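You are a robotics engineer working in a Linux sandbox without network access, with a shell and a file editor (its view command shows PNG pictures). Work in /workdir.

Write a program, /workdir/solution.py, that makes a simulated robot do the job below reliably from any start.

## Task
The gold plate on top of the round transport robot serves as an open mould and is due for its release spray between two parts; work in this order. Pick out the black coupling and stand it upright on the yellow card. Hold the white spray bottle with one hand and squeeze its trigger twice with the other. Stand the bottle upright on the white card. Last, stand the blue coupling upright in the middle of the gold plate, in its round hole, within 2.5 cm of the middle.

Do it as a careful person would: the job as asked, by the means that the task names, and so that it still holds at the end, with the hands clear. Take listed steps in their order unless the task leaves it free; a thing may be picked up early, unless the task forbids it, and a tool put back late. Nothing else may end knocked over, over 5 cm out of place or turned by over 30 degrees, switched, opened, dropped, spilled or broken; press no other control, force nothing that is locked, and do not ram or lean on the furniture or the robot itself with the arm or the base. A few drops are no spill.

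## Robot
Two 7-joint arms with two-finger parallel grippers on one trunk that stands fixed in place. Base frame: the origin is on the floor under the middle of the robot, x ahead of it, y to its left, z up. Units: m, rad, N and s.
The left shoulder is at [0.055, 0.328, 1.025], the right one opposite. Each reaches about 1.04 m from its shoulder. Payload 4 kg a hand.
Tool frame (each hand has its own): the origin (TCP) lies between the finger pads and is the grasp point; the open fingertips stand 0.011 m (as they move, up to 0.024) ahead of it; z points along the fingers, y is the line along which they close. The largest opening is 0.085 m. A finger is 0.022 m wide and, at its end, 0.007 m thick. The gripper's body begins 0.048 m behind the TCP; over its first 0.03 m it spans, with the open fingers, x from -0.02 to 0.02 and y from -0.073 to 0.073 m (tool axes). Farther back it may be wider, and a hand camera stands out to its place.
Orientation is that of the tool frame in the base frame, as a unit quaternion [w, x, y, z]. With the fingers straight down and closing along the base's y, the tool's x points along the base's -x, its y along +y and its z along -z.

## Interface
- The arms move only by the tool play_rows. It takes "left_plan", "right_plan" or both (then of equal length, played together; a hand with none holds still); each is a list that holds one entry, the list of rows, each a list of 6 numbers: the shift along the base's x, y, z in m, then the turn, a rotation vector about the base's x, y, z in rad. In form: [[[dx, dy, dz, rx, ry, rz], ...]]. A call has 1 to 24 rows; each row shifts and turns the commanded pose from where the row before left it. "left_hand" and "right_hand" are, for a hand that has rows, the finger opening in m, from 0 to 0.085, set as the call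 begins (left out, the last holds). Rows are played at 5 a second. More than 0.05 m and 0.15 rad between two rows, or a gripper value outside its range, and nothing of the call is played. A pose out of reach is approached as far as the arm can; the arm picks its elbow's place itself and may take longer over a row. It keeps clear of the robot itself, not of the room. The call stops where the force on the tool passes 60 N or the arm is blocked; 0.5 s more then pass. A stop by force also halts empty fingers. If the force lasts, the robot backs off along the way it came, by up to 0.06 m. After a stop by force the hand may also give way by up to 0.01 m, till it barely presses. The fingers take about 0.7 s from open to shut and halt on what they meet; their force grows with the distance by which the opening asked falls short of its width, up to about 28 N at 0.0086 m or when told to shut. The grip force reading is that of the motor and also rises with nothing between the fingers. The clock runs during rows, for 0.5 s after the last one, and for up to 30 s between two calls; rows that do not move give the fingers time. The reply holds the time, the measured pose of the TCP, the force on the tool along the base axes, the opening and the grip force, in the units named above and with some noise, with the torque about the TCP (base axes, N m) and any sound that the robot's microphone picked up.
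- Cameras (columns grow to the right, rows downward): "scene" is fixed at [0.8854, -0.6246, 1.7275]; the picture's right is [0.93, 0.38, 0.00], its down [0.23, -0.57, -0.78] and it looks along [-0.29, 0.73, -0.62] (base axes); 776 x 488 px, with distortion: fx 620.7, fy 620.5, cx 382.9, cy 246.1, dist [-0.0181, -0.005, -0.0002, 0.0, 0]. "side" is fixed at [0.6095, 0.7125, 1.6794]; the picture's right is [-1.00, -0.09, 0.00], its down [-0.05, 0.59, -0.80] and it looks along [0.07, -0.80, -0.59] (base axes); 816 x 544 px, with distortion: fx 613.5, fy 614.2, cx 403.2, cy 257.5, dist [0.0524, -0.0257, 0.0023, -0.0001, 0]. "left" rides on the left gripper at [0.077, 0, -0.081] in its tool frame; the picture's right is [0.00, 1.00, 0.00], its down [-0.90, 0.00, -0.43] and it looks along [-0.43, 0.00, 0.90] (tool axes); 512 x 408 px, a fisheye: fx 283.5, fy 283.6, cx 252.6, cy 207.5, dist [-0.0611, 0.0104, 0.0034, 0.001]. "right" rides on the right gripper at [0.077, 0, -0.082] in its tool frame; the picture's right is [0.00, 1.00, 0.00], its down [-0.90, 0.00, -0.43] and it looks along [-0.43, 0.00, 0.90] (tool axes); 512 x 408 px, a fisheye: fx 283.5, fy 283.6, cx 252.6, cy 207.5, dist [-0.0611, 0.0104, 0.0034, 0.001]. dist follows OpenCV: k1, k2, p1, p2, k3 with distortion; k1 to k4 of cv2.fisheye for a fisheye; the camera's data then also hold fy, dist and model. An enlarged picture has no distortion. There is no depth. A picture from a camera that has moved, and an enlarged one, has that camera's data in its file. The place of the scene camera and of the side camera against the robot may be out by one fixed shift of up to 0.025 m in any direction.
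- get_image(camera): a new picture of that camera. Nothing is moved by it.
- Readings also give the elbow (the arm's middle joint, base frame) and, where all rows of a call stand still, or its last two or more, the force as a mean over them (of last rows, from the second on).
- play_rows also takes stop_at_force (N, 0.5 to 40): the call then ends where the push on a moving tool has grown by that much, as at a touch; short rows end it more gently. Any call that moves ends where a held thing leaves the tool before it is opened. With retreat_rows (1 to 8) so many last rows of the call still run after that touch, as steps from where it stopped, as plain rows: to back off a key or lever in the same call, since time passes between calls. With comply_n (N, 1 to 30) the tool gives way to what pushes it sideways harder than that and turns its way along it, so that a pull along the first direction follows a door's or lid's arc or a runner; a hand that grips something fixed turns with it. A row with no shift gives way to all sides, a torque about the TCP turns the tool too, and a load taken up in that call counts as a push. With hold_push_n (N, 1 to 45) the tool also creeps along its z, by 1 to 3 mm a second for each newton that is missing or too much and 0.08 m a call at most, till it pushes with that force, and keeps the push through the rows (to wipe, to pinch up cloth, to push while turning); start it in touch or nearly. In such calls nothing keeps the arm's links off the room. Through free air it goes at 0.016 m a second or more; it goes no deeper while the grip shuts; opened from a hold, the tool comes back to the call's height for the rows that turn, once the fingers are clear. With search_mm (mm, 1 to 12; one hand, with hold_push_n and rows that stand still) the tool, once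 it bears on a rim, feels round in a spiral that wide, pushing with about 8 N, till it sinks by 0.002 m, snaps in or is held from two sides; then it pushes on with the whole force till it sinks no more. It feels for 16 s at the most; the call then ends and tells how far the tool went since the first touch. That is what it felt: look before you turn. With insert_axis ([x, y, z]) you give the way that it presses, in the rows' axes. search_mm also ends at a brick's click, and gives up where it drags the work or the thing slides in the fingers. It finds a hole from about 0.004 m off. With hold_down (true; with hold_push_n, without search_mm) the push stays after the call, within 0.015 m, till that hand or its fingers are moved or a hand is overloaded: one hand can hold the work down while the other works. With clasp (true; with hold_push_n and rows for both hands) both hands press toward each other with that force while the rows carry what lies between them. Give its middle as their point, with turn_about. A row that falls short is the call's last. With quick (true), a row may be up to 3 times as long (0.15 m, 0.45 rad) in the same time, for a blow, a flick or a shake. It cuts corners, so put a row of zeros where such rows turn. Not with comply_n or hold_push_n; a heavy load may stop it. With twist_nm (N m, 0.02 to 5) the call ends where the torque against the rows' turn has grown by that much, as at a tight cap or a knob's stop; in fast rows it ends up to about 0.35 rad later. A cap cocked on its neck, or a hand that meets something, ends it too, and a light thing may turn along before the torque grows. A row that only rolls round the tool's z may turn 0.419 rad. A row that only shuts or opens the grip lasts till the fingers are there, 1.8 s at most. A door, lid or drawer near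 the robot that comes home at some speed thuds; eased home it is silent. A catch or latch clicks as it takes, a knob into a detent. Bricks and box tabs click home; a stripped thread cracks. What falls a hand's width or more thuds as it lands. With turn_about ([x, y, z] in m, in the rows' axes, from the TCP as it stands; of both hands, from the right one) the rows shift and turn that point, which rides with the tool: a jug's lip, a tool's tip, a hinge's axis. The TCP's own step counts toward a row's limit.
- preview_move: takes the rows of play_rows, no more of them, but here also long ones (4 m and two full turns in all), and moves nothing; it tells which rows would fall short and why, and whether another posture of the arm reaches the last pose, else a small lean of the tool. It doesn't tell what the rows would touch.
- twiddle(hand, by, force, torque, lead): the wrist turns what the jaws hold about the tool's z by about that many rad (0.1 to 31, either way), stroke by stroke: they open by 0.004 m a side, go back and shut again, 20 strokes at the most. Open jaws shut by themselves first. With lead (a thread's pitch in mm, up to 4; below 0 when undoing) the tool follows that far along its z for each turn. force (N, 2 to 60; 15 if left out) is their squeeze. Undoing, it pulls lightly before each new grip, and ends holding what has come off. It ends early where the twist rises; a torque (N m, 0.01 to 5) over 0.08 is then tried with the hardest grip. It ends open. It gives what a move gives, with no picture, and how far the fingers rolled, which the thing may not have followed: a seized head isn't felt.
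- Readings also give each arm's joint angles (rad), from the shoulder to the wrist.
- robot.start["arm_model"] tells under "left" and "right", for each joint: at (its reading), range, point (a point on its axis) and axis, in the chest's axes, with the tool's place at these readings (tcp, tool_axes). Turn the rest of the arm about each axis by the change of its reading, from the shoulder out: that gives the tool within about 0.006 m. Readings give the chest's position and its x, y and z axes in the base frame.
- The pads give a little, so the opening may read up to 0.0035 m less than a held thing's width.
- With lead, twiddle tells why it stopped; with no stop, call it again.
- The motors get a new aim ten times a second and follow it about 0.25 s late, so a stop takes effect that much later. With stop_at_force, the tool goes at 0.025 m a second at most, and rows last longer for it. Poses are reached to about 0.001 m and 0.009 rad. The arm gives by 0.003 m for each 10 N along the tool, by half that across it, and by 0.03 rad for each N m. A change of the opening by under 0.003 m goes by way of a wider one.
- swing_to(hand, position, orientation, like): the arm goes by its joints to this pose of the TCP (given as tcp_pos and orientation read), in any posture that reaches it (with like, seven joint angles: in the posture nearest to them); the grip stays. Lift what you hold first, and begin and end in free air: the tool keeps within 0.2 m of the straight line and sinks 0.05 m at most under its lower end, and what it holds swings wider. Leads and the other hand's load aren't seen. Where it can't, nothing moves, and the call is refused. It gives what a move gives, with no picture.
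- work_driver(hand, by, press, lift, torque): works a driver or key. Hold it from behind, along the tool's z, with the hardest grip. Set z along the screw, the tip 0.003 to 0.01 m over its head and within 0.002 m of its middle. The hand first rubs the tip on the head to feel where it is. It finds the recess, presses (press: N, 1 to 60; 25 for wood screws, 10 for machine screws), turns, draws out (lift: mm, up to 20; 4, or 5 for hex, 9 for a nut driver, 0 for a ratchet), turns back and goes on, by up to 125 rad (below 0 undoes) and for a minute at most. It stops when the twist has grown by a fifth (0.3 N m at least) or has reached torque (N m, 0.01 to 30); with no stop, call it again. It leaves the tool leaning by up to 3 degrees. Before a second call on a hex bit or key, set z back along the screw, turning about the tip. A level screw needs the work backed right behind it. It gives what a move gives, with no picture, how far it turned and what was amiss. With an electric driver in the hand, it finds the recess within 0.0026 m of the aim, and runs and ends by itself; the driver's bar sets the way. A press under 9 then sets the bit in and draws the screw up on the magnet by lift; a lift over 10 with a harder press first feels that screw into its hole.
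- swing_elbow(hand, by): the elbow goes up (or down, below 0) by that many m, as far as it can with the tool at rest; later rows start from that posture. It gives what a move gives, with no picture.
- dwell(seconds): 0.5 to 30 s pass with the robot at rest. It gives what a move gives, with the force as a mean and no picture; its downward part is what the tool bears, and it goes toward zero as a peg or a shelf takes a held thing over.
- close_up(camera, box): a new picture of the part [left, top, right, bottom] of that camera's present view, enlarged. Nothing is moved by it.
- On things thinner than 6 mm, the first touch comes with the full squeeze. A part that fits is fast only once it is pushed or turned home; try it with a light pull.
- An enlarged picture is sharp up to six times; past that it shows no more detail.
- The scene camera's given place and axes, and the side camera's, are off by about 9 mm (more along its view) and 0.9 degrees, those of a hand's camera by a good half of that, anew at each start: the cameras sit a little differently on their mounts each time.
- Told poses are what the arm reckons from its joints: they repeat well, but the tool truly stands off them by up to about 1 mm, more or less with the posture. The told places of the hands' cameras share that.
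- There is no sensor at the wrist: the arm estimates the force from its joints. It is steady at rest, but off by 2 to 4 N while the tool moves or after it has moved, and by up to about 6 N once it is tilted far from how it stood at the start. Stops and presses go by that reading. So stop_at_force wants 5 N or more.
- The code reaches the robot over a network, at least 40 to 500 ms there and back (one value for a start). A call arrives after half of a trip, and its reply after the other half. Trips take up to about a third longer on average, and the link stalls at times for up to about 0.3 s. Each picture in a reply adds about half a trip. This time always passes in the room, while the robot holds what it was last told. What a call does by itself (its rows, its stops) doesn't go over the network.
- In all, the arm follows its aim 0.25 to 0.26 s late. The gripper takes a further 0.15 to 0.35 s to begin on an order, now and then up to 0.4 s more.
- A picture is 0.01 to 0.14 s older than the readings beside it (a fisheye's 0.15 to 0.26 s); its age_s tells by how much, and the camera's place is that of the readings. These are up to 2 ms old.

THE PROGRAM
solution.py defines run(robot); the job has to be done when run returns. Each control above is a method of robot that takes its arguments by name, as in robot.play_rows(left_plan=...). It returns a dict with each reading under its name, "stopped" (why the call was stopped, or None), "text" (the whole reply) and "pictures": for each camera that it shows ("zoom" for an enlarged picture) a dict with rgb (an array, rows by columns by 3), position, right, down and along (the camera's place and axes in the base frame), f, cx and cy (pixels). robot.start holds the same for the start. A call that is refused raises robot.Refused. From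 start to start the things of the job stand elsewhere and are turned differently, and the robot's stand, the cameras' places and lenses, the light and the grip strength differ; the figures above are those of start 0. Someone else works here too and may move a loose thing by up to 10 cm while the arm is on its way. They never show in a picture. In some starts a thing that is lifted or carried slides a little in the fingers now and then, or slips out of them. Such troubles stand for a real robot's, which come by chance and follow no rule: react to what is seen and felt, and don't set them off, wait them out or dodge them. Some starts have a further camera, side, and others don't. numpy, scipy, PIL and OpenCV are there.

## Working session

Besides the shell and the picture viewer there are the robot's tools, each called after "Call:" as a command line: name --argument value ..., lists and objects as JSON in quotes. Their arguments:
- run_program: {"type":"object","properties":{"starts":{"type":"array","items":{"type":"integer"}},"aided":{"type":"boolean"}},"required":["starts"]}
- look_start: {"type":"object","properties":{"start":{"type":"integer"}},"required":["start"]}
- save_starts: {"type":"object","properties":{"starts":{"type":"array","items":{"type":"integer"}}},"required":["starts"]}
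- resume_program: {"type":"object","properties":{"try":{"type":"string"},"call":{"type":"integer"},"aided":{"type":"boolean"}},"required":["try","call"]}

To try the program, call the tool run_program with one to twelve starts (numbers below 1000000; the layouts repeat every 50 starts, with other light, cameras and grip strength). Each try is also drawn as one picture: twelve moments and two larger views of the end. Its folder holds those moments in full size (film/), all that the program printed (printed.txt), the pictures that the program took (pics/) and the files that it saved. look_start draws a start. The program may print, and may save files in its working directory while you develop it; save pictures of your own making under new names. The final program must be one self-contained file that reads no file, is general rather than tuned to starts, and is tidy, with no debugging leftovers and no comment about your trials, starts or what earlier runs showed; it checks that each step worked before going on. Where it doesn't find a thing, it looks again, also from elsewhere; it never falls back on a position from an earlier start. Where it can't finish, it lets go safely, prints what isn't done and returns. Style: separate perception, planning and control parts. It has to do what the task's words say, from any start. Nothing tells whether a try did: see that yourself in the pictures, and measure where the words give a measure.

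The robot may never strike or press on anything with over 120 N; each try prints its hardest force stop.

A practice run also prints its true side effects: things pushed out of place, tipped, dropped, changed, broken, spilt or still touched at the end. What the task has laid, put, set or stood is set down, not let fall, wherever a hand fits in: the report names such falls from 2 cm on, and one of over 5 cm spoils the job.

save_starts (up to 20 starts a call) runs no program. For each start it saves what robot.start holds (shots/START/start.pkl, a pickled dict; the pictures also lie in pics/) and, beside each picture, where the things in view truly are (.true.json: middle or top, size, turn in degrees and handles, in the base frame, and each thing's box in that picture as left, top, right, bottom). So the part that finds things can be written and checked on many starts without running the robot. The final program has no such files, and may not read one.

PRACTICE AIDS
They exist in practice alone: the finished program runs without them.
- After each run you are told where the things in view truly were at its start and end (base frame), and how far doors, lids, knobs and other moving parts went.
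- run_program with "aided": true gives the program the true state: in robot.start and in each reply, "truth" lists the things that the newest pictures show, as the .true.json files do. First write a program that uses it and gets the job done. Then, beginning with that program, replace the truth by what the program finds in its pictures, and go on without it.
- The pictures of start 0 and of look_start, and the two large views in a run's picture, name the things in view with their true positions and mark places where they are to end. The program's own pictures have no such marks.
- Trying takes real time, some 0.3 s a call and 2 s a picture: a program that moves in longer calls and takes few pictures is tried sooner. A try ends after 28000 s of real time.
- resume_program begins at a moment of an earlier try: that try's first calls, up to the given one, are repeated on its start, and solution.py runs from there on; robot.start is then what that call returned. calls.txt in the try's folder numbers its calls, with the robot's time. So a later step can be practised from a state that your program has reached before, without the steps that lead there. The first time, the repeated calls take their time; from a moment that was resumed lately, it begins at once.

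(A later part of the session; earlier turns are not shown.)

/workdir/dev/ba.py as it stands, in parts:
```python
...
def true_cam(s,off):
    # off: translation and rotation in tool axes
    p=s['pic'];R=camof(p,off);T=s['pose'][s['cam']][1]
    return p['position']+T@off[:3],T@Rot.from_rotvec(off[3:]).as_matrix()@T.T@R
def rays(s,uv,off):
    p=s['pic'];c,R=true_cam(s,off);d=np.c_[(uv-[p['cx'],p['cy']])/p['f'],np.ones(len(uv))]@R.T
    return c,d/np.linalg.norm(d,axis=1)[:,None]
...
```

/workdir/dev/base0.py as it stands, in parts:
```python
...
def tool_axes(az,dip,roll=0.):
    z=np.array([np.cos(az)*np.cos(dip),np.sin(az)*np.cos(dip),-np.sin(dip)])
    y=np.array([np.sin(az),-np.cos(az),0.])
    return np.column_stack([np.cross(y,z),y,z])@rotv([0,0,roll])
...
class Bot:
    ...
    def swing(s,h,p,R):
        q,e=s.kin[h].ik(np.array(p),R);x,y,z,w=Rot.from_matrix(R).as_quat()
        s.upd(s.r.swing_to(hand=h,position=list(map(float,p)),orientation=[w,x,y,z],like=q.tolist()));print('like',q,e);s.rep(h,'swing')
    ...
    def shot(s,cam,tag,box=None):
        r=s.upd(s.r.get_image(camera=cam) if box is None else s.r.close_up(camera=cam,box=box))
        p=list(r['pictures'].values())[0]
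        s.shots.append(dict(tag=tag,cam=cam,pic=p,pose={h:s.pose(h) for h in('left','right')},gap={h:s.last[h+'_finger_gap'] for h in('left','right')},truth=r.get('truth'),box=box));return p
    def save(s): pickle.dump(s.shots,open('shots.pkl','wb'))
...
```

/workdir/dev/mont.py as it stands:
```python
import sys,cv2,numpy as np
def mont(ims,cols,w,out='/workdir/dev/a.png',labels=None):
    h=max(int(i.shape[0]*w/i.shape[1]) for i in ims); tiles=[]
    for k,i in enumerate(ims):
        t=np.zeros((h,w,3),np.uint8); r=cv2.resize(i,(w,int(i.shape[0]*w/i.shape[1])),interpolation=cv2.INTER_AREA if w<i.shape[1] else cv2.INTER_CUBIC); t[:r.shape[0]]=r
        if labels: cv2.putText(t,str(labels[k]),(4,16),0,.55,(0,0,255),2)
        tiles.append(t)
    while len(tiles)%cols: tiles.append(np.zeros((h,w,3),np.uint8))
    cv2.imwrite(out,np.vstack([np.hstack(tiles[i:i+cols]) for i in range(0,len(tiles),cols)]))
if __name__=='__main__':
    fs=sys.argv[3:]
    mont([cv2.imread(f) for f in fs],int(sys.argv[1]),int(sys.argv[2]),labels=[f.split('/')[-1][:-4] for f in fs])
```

Call:
run_program --starts '[8,22,38]' --aided true

```text
start 8: the program ran to its end; ended at 89 s after 65 calls; force stops 0; side effects: none; picture: runs/005_start8/film.png
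truly, at the start (base frame, m): black coupling middle [0.703, 0.071, 1.075], turned -45.0 degrees; index card middle [0.424, 0.117, 1.041], turned 76.0 degrees; spray bottle middle [0.672, -0.237, 1.175], turned 93.0 degrees; spray bottle trigger middle [0.674, -0.274, 1.265], turned to -0.0 degrees (shut 0.0, open 20.0); index card middle [0.567, -0.112, 1.041], turned -93.0 degrees; blue coupling middle [0.653, 0.291, 1.067], turned 120.0 degrees; large tool plate middle [0.699, 0.079, 1.07], turned -65.0 degrees
truly, at the end (base frame, m): black coupling middle [0.703, 0.071, 1.075], turned -45.0 degrees; index card middle [0.424, 0.117, 1.041], turned 76.0 degrees; spray bottle middle [0.672, -0.237, 1.175], turned 93.0 degrees; spray bottle trigger middle [0.674, -0.274, 1.265], turned to -0.0 degrees (shut 0.0, open 20.0); index card middle [0.567, -0.112, 1.041], turned -93.0 degrees; blue coupling middle [0.653, 0.291, 1.067], turned 120.0 degrees; large tool plate middle [0.699, 0.079, 1.07], turned -65.0 degrees
truly, parts that move: spray bottle trigger turns from 0 (shut) to 20 (open) degrees: -0 at the start, -0 to -0 on the way, -0 at the end; transport robot stop button slides from 0 (shut) to 8 (open) mm: 0 at the start, 0 to 0 on the way, 0 at the end
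7, 1.134, 0.108]
move err 0.0008 0.008 left t 42.5 stop None [0.4003, 0.3305, 1.4196] F [-0.8, -2.0, -3.6] T [-0.1, -0.1, 0.36] gap 0.085 0.0 q [0.803, -0.438, 0.726, 1.236, -0.216, 1.417, 0.553]
move err 0.0013 0.005 right t 46.1 stop None [0.333, 0.0519, 1.2505] F [1.4, -0.9, -3.7] T [0.18, 0.01, 0.05] gap 0.085 0.0 q [-0.97, -0.33, -1.501, 1.251, -0.328, 1.375, -0.031]
move err 0.0006 0.005 right t 50.0 stop None [0.3275, 0.1062, 1.2581] F [1.0, -0.3, -2.3] T [0.11, -0.06, -0.07] gap 0.085 0.1 q [-1.382, -0.649, -1.541, 0.775, -0.555, 1.81, -1.073]
move err 0.0017 0.004 right t 55.9 stop None [0.3793, 0.0312, 1.2585] F [1.2, 1.1, -1.8] T [-0.13, 0.2, 0.08] gap 0.085 0.1 q [-1.658, -0.25, -1.984, 1.114, -0.536, 1.566, 1.216]
move err 0.0118 0.117 right t 60.9 stop None [0.2436, 0.0793, 1.228] F [0.6, 0.3, -2.9] T [0.11, -0.19, -0.06] gap 0.085 0.0 q [-0.819, -0.143, -2.321, 1.499, 0.728, 1.312, -1.33]
move err 0.0010 0.006 right t 64.2 stop None [0.3272, -0.0514, 1.224] F [1.1, 1.9, -0.5] T [-0.1, 0.21, -0.14] gap 0.085 0.1 q [-0.733, 0.812, -2.506, 1.901, 1.04, 1.237, -0.717]
move err 0.0009 0.007 right t 67.3 stop None [0.3636, 0.0752, 1.1524] F [0.8, -0.3, -2.2] T [0.16, -0.01, 0.09] gap 0.085 0.0 q [0.157, 0.494, -1.456, 1.393, 0.845, 1.419, -0.942]
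grip right t 70.0 stop None [0.3638, 0.0749, 1.1524] F [1.5, 0.9, -2.1] T [0.02, 0.1, 0.02] gap 0.0 24.1 q [0.15, 0.492, -1.461, 1.398, 0.846, 1.412, -0.942]
grip right t 71.7 stop None [0.3638, 0.0749, 1.1524] F [2.0, 0.9, -2.0] T [-0.01, 0.18, 0.03] gap 0.0846 0.2 q [0.15, 0.492, -1.461, 1.398, 0.846, 1.412, -0.942]
move err 0.0010 0.008 right t 75.8 stop None [0.3996, -0.3306, 1.4208] F [2.3, 0.8, -2.2] T [0.02, 0.2, -0.09] gap 0.0846 0.0 q [-1.314, 0.785, -2.7, 1.164, 0.827, 1.67, -0.112]
move err 0.0011 0.008 right t 78.5 stop None [0.467, -0.2723, 1.2196] F [0.4, -0.2, -1.1] T [0.1, -0.08, 0.14] gap 0.0846 0.0 q [-1.436, 0.757, -2.4, 2.519, 2.142, 1.105, -1.868]
move err 0.0007 0.005 right t 81.0 stop None [0.5619, -0.2559, 1.2446] F [2.1, -0.4, -0.1] T [-0.01, 0.07, 0.03] gap 0.0846 0.0 q [-1.15, 0.752, -2.002, 2.337, 2.443, 1.089, -1.911]
move err 0.0004 0.006 right t 84.8 stop None [0.5385, -0.3964, 1.2192] F [1.3, 3.3, 0.3] T [-0.14, 0.08, -0.21] gap 0.0846 0.1 q [-1.63, 0.904, -1.527, 1.759, 2.471, -0.803, -1.454]
move err 0.0003 0.004 right t 87.9 stop None [0.5523, -0.3064, 1.3519] F [1.5, -0.4, -2.5] T [0.15, -0.1, 0.05] gap 0.0846 0.2 q [-1.895, 0.065, -1.602, 1.302, 2.494, -1.182, -2.264]

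start 22: the program ran to its end; ended at 105 s after 65 calls; force stops 0; side effects: none; picture: runs/005_start22/film.png
truly, at the start (base frame, m): black coupling middle [0.761, 0.013, 1.075], turned -45.0 degrees; index card middle [0.565, 0.127, 1.041], turned -118.0 degrees; spray bottle middle [0.76, -0.251, 1.175], turned -74.0 degrees; spray bottle trigger middle [0.75, -0.215, 1.265], turned to -0.0 degrees (shut 0.0, open 20.0); index card middle [0.604, -0.195, 1.041], turned -141.0 degrees; blue coupling middle [0.672, 0.216, 1.067], turned -38.0 degrees; large tool plate middle [0.757, 0.021, 1.07], turned -65.0 degrees
truly, at the end (base frame, m): black coupling middle [0.761, 0.013, 1.075], turned -45.0 degrees; index card middle [0.565, 0.127, 1.041], turned -118.0 degrees; spray bottle middle [0.76, -0.251, 1.175], turned -74.0 degrees; spray bottle trigger middle [0.75, -0.215, 1.265], turned to -0.0 degrees (shut 0.0, open 20.0); index card middle [0.604, -0.195, 1.041], turned -141.0 degrees; blue coupling middle [0.672, 0.216, 1.067], turned -38.0 degrees; large tool plate middle [0.757, 0.021, 1.07], turned -65.0 degrees
truly, parts that move: spray bottle trigger turns from 0 (shut) to 20 (open) degrees: -0 at the start, -0 to -0 on the way, -0 at the end; transport robot stop button slides from 0 (shut) to 8 (open) mm: 0 at the start, 0 to 0 on the way, 0 at the end
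, 1.108, 0.171]
move err 0.0009 0.002 left t 48.3 stop None [0.4001, 0.33, 1.4209] F [-1.4, -1.1, 0.7] T [0.34, 0.13, 0.09] gap 0.0851 0.1 q [1.244, -0.607, 0.616, 1.232, 0.276, 1.424, 0.18]
move err 0.0013 0.001 right t 52.7 stop None [0.4739, 0.0617, 1.2513] F [-0.1, -2.5, -0.9] T [0.3, 0.0, 0.01] gap 0.0851 0.0 q [0.37, 0.36, -0.768, 0.981, 0.466, 1.403, -0.398]
move err 0.0020 0.003 right t 57.9 stop None [0.4684, 0.1171, 1.2566] F [0.4, -2.6, -0.1] T [0.26, -0.08, 0.12] gap 0.0851 0.0 q [0.939, 0.677, -0.41, 0.305, 0.71, 1.902, -1.365]
move err 0.0018 0.003 right t 64.2 stop None [0.52, 0.039, 1.2589] F [-0.6, -1.1, 1.3] T [0.09, 0.04, -0.01] gap 0.0851 0.1 q [0.223, 0.586, -0.986, 0.627, 0.417, 1.656, 0.824]
move err 0.0012 0.006 right t 69.5 stop None [0.3752, 0.0933, 1.2252] F [0.7, -3.4, -0.2] T [0.26, -0.12, 0.18] gap 0.0851 0.1 q [0.789, 0.255, -0.756, 1.417, 1.04, 1.386, -1.464]
move err 0.0002 0.007 right t 74.4 stop None [0.4681, -0.041, 1.225] F [-2.7, -2.9, 0.0] T [0.13, -0.43, -0.15] gap 0.0851 0.0 q [0.347, -0.03, 0.07, 1.67, -0.724, 0.937, 1.047]
move err 0.0007 0.006 right t 78.3 stop None [0.5039, 0.0846, 1.1515] F [-0.1, -2.7, 0.3] T [0.31, -0.17, 0.1] gap 0.0851 0.1 q [0.834, 0.403, 0.079, 1.101, 0.042, 1.211, -0.169]
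grip right t 82.9 stop None [0.5038, 0.0847, 1.1515] F [-0.1, -2.1, -1.0] T [0.28, -0.18, 0.03] gap 0.0 20.1 q [0.836, 0.403, 0.079, 1.101, 0.042, 1.211, -0.169]
grip right t 85.2 stop None [0.5037, 0.0847, 1.1515] F [0.2, -2.1, -1.0] T [0.29, -0.12, -0.03] gap 0.0851 0.0 q [0.836, 0.403, 0.079, 1.101, 0.042, 1.211, -0.169]
move err 0.0011 0.004 right t 89.4 stop None [0.4007, -0.3304, 1.4197] F [-1.6, -4.0, -0.2] T [0.29, -0.21, 0.14] gap 0.0851 0.1 q [0.705, -0.354, 0.838, 1.197, -0.433, 1.518, 0.763]
move err 0.0004 0.004 right t 92.3 stop None [0.5551, -0.2867, 1.2187] F [-0.8, -2.9, 0.9] T [-0.03, -0.12, 0.32] gap 0.0851 0.0 q [1.339, -0.405, 1.042, 2.402, -0.318, -0.618, 0.6]
move err 0.0005 0.004 right t 95.4 stop None [0.6498, -0.2705, 1.2452] F [0.3, -2.2, -2.7] T [-0.12, -0.41, 0.23] gap 0.0851 0.1 q [1.934, -0.379, 1.651, 2.187, -0.145, -0.695, 0.494]
move err 0.0009 0.003 right t 99.3 stop None [0.6263, -0.4095, 1.2185] F [-1.3, -3.3, -1.0] T [-0.02, -0.33, -0.01] gap 0.0851 0.0 q [1.758, -1.316, 1.227, 1.567, 0.291, 0.726, 0.93]
move err 0.0013 0.004 right t 103.0 stop None [0.6407, -0.3211, 1.3527] F [-1.8, -3.1, -1.4] T [0.27, -0.5, 0.11] gap 0.0851 0.0 q [1.941, -0.499, 1.508, 1.119, 0.25, 1.077, 0.339]

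start 38: the program ran to its end; ended at 124 s after 65 calls; force stops 0; side effects: none; picture: runs/005_start38/film.png
truly, at the start (base frame, m): black coupling middle [0.795, 0.136, 1.075], turned -45.0 degrees; index card middle [0.526, 0.107, 1.041], turned 62.0 degrees; spray bottle middle [0.799, -0.186, 1.175], turned 173.0 degrees; spray bottle trigger middle [0.836, -0.191, 1.265], turned to -0.0 degrees (shut 0.0, open 20.0); index card middle [0.602, -0.07, 1.041], turned 48.0 degrees; blue coupling middle [0.697, 0.317, 1.067], turned 154.0 degrees; large tool plate middle [0.791, 0.145, 1.07], turned -65.0 degrees
truly, at the end (base frame, m): black coupling middle [0.795, 0.136, 1.075], turned -45.0 degrees; index card middle [0.526, 0.107, 1.041], turned 62.0 degrees; spray bottle middle [0.799, -0.186, 1.175], turned 173.0 degrees; spray bottle trigger middle [0.836, -0.191, 1.265], turned to -0.0 degrees (shut 0.0, open 20.0); index card middle [0.602, -0.07, 1.041], turned 48.0 degrees; blue coupling middle [0.697, 0.317, 1.067], turned 154.0 degrees; large tool plate middle [0.791, 0.145, 1.07], turned -65.0 degrees
truly, parts that move: spray bottle trigger turns from 0 (shut) to 20 (open) degrees: -0 at the start, -0 to -0 on the way, -0 at the end; transport robot stop button slides from 0 (shut) to 8 (open) mm: 0 at the start, 0 to 0 on the way, 0 at the end
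1.635, -0.073, 1.103, 0.274]
move err 0.0011 0.009 left t 62.8 stop None [0.3993, 0.3311, 1.4197] F [0.2, -0.3, -1.6] T [0.01, 0.04, -0.08] gap 0.0853 0.0 q [1.239, -0.611, 0.625, 1.234, 0.262, 1.422, 0.19]
move err 0.0020 0.006 right t 67.3 stop None [0.4348, 0.0435, 1.253] F [1.1, -0.4, 1.3] T [0.06, 0.08, 0.32] gap 0.0853 0.1 q [0.237, 0.276, -0.918, 1.108, 0.459, 1.386, -0.449]
move err 0.0013 0.006 right t 72.1 stop None [0.429, 0.0944, 1.258] F [0.1, -1.0, 2.6] T [-0.02, 0.08, 0.08] gap 0.0853 0.0 q [0.841, 0.52, -0.578, 0.63, 0.73, 1.817, -1.531]
move err 0.0027 0.006 right t 79.7 stop None [0.4821, 0.0226, 1.2578] F [0.5, -1.8, 1.1] T [0.08, 0.08, 0.09] gap 0.0853 0.1 q [0.052, 0.522, -1.19, 0.831, 0.442, 1.593, 0.738]
move err 0.0003 0.006 right t 85.6 stop None [0.335, 0.0734, 1.2251] F [1.8, 0.3, 2.8] T [-0.08, 0.63, 0.33] gap 0.0853 0.1 q [0.747, 0.208, -0.883, 1.484, 1.031, 1.454, -1.531]
move err 0.0008 0.005 right t 90.8 stop None [0.4283, -0.061, 1.2246] F [1.6, -1.6, 0.4] T [-0.06, 0.23, 0.46] gap 0.0853 0.1 q [1.368, -0.269, 0.845, 1.784, -0.337, 0.808, 0.728]
move err 0.0010 0.006 right t 94.8 stop None [0.4665, 0.0644, 1.1513] F [0.8, -1.0, 1.5] T [0.04, 0.17, 0.23] gap 0.0853 0.0 q [1.283, 0.33, 0.698, 1.278, -0.201, 1.169, -0.016]
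grip right t 99.5 stop None [0.4658, 0.065, 1.1517] F [0.7, -0.6, 1.7] T [0.01, 0.16, 0.18] gap 0.0 32.1 q [1.285, 0.326, 0.696, 1.281, -0.201, 1.164, -0.012]
grip right t 102.0 stop None [0.4658, 0.065, 1.1517] F [0.8, -0.5, 1.5] T [-0.03, 0.15, 0.18] gap 0.0848 0.0 q [1.285, 0.326, 0.696, 1.281, -0.201, 1.164, -0.012]
move err 0.0019 0.003 right t 106.3 stop None [0.3993, -0.329, 1.4207] F [1.1, 0.0, 0.8] T [-0.09, 0.18, 0.38] gap 0.0848 0.0 q [1.326, -0.628, 0.658, 1.196, 0.265, 1.468, 0.243]
move err 0.0014 0.005 right t 109.5 stop None [0.5948, -0.2231, 1.218] F [2.4, -1.4, 1.9] T [-0.34, 0.58, 0.84] gap 0.0848 0.1 q [0.386, -0.019, 0.164, 2.278, -0.08, -0.599, 0.068]
move err 0.0004 0.005 right t 112.9 stop None [0.6884, -0.2051, 1.2448] F [1.3, -1.6, 2.6] T [-0.37, 0.62, 0.89] gap 0.0848 0.1 q [0.291, 0.195, 0.098, 2.035, -0.033, -0.658, 0.002]
move err 0.0013 0.007 right t 117.5 stop None [0.6641, -0.3453, 1.2193] F [1.7, -1.9, 0.5] T [-0.26, 0.14, 0.85] gap 0.0848 0.1 q [-0.511, 0.494, 0.068, 1.574, 1.555, -1.431, -1.079]
move err 0.0007 0.004 right t 121.8 stop None [0.6797, -0.2554, 1.3522] F [2.1, -1.5, 2.5] T [-0.16, 0.51, 0.7] gap 0.0848 0.2 q [0.175, 0.255, 0.468, 1.019, 2.358, -1.18, -2.353]
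```

```bash
cd /workdir; cat > dev/ba2.py <<'E'
import pickle,sys,numpy as np,cv2
sys.path.insert(0,'/workdir/dev')
from ba import *
def ortho(s,off,c,z,half=.16,res=.0006):
    p=s['pic'];o,R=true_cam(s,off);g=np.arange(-half,half,res);X,Y=np.meshgrid(c[0]+g,c[1]+g)
    d=(np.dstack([X,Y,np.full_like(X,z)])-o)@R
    u=(p['cx']+p['f']*d[...,0]/d[...,2]).astype(np.float32);v=(p['cy']+p['f']*d[...,1]/d[...,2]).astype(np.float32)
    return cv2.remap(cv2.cvtColor(p['rgb'],cv2.COLOR_RGB2GRAY),u,v,cv2.INTER_CUBIC),u,v
def calib(S,c):
    sift=cv2.SIFT_create(800,contrastThreshold=.02,enable_precise_upscale=True);F=[]
    for s in S:
        im,u,v=ortho(s,np.zeros(6),c,1.0415);k,d=sift.detectAndCompute(im,None);xy=np.array([x.pt for x in k],np.float32)
        uv=np.c_[cv2.remap(u,xy[:,:1],xy[:,1:],1),cv2.remap(v,xy[:,:1],xy[:,1:],1)];F.append((xy,d,uv,np.array([x.angle for x in k])))
    M=[]
    for i in range(len(S)):
        for j in range(i):
            m=cv2.BFMatcher(crossCheck=True).match(F[i][1],F[j][1]);a=np.array([x.queryIdx for x in m]);b=np.array([x.trainIdx for x in m])
            ok=(np.linalg.norm(F[i][0][a]-F[j][0][b],axis=1)<30)&(np.linalg.norm(F[i][0][a]-266,axis=1)<125);a,b=a[ok],b[ok]
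            if len(a)<8: continue
            H,inl=cv2.estimateAffine2D(F[i][0][a],F[j][0][b],ransacReprojThreshold=1.);inl=inl[:,0]>0
            M.append((i,j,F[i][2][a[inl]],F[j][2][b[inl]]))
    def hit(s,uv,x):
        o,d=rays(s,uv,x[:6]);return (o+d*((1.0415+x[6]-o[2])/d[:,2:]))[:,:2]
    f=lambda x:np.concatenate([(hit(S[i],a,x)-hit(S[j],b,x)).ravel() for i,j,a,b in M]+[x[6:]*3])
    r=least_squares(f,np.zeros(7),loss='soft_l1',f_scale=.001,x_scale=.01);x=r.x
    print('n',len(r.fun),'med mm',np.median(abs(r.fun))*1e3,'before',np.median(abs(f(np.zeros(7))))*1e3,'off mm',x[:3]*1e3,'deg',np.degrees(x[3:6]),'dz',x[6]*1e3)
    return x[:6]
if __name__=='__main__':
  for d in sys.argv[1:]:
    A=pickle.load(open(d+'/shots.pkl','rb'));out={}
    c=[t for t in A[5]['truth'] if t['name']=='index card'][0]['centre']
    for h in('left','right'):
        S=[s for s in A if s['cam']==h and s['tag']=='card']
        out[h]=calib(S,c)
        p=S[0]['pic'];t,T=S[0]['pose'][h];print('   told',np.mean([s['pose'][h][1].T@(s['pic']['position']-s['pose'][h][0]) for s in S],0),np.mean([s['pose'][h][1].T@s['pic']['along'] for s in S],0))
    pickle.dump(out,open(d+'/off.pkl','wb'))
E
python3 dev/ba2.py runs/005_start*; python3 - <<'E'
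import pickle,sys,cv2
sys.path.insert(0,'/workdir/dev')
from mont import mont
ims=[]
for d in (22,38):
    A=pickle.load(open(f'/workdir/runs/005_start{d}/shots.pkl','rb'))
    ims+=[s['pic']['rgb'][:,:,::-1] for s in A if s['tag']=='fingers' and s['cam']=='left']
mont(ims,3,512)
E
```

```text
n 1577 med mm 0.2335553575011362 before 6.018795718476633 off mm [-7.1564  4.7651 -0.2882] deg [-0.1114 -0.5069 -1.7196] dz 1.7401755264004355
   told [ 0.0768  0.0001 -0.0821] [-0.4296 -0.0009  0.903 ]
n 2073 med mm 0.10930936171126004 before 0.7874903002658418 off mm [-3.8111  0.2727  5.9547] deg [ 0.1429  0.186  -0.6218] dz 1.357855637988416
   told [ 0.0771  0.0002 -0.081 ] [-0.4304  0.0006  0.9026]
n 1569 med mm 0.3189919621070514 before 5.399987642984966 off mm [-11.2081  -3.7077   2.8902] deg [-0.5018 -0.3244  0.566 ] dz 1.4824460028699133
   told [ 0.0805 -0.0002 -0.0801] [-0.4296 -0.0013  0.903 ]
n 1433 med mm 0.10144364892834823 before 4.481200751949507 off mm [-6.7998  6.811   5.333 ] deg [-0.3612  0.0262  0.0348] dz 0.8774542443443403
   told [ 0.076  -0.0002 -0.0818] [-0.4292 -0.0003  0.9032]
n 2039 med mm 0.1525203675820097 before 1.5562555536629274 off mm [-1.2239 -1.2523  7.9794] deg [-0.1297 -0.566  -0.2764] dz 0.8690157428668712
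   told [ 0.0767 -0.0006 -0.082 ] [-0.4312 -0.0006  0.9022]
n 2125 med mm 0.22305084314977464 before 1.4249888528218984 off mm [ 4.1394 -3.9841 -2.3489] deg [ 0.3557 -0.3337 -2.3134] dz 1.0419099592767165
   told [ 0.0768  0.0008 -0.0812] [-0.4292 -0.0011  0.9032]
```

View /workdir/dev/a.png

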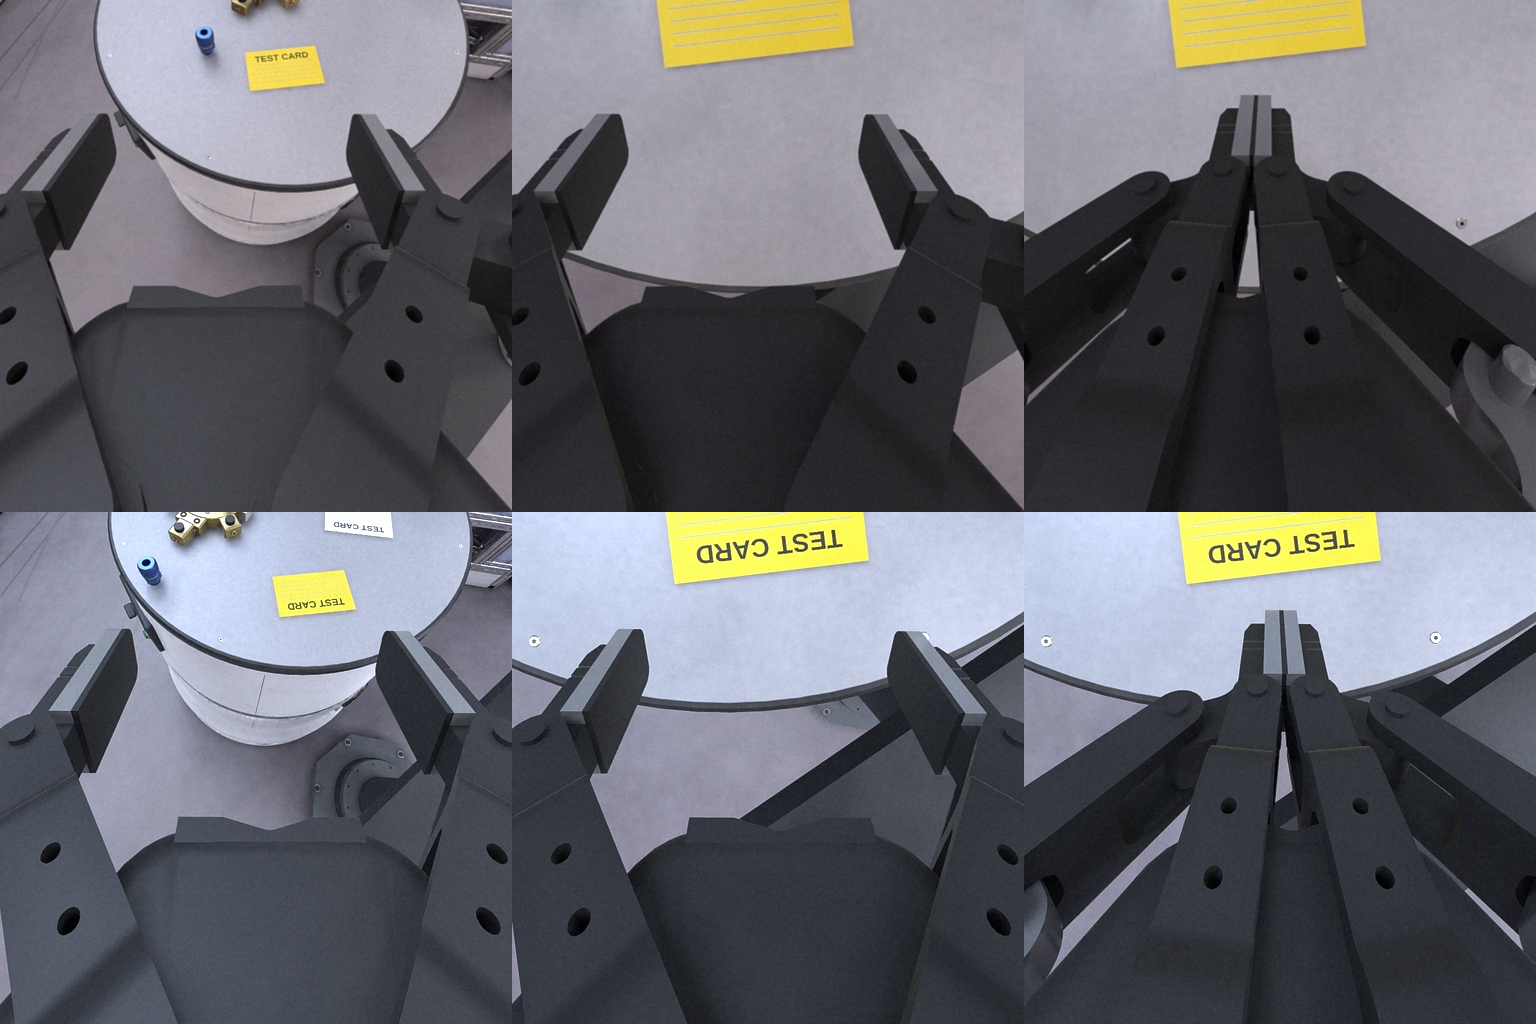

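```bash
cd /workdir; python3 - <<'E'
import pickle,sys,cv2,numpy as np
sys.path.insert(0,'/workdir/dev')
from mont import mont
from ba import *
ims=[]
for d,h in ((38,'left'),(38,'right'),(8,'right'),(22,'left')):
    A=pickle.load(open(f'/workdir/runs/005_start{d}/shots.pkl','rb'))
    s=[s for s in A if s['tag']=='fingers' and s['cam']==h][1]
    p=s['pic'];t,T=s['pose'][h];c,R=true_cam(s,np.zeros(6))
    im=(255*(p['rgb'][:,:,::-1]/255.)**.6).astype(np.uint8)
    k=2;im=cv2.resize(im,None,fx=k,fy=k,interpolation=cv2.INTER_CUBIC)
    for sg in(-1,1):
        for X in [(.011,.0425,.011),(-.011,.0425,.011),(.011,.0425,-.0265),(-.011,.0425,-.0265),(.011,.0495,.011),(.011,.0495,-.0265)]:
            q=(t+T@(np.array(X)*[1,sg,1])-c)@R;u=p['cx']+p['f']*q[0]/q[2];v=p['cy']+p['f']*q[1]/q[2]
            cv2.circle(im,(int(u*k+.5),int(v*k+.5)),2,(0,0,255),-1)
    print(p['f'],p['cx'],p['cy'],s['gap'][h])
    ims.append(im[180:900])
mont(ims,2,900)
E
```

```text
324.2 247.8 73.3 0.0853
324.2 247.8 73.3 0.0853
324.2 247.8 73.3 0.085
324.2 247.8 73.3 0.0851
```

View /workdir/dev/a.png

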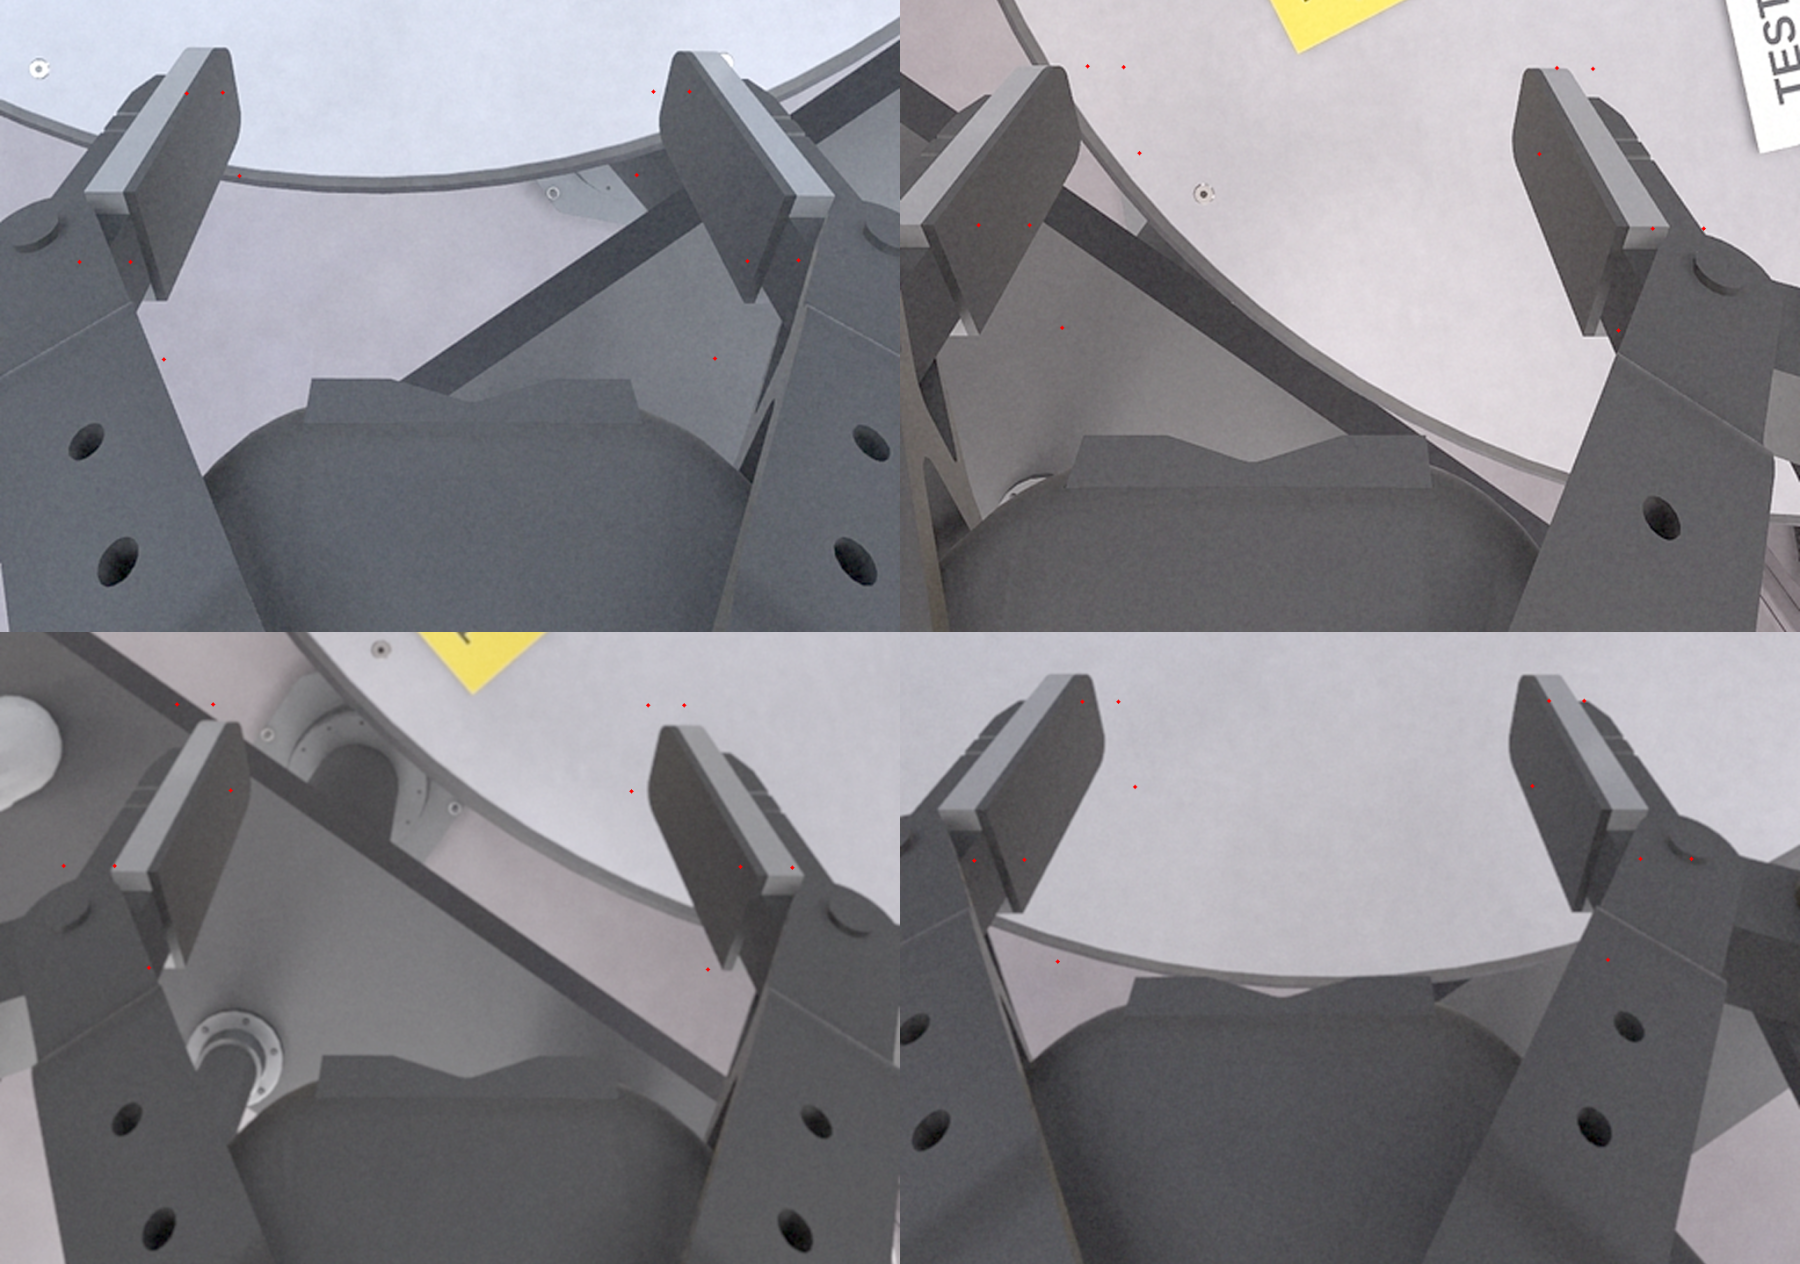

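```bash
cd /workdir; cat dev/base0.py > solution.py; sed -i 's/^    def rep(s,h,tag=.*/&\n        return/; s/;print(.like.,q,e)//' solution.py; cat >> solution.py <<'E'
def run(robot):
    b=Bot(robot);D=np.radians
    try:
        b.swing('left',[.35,.34,1.43],tool_axes(D(-35),D(35)))
        b.swing('right',[.35,-.34,1.43],tool_axes(D(35),D(35)))
        for h in('left','right'):
            b.shot(h,'survey'); b.shot(h,'table',[96,20,416,290]); b.shot(h,'fingers',[80,235,430,408])
    finally: b.save()
E
grep -n "def rep" -A2 solution.py | cut -c1-80
```

```text
41:    def rep(s,h,tag=''):
42-        return
43-        l=s.last;print(tag,h,'t',l['time'],'stop',l['stopped'],l[h+'_tcp_pos'
```

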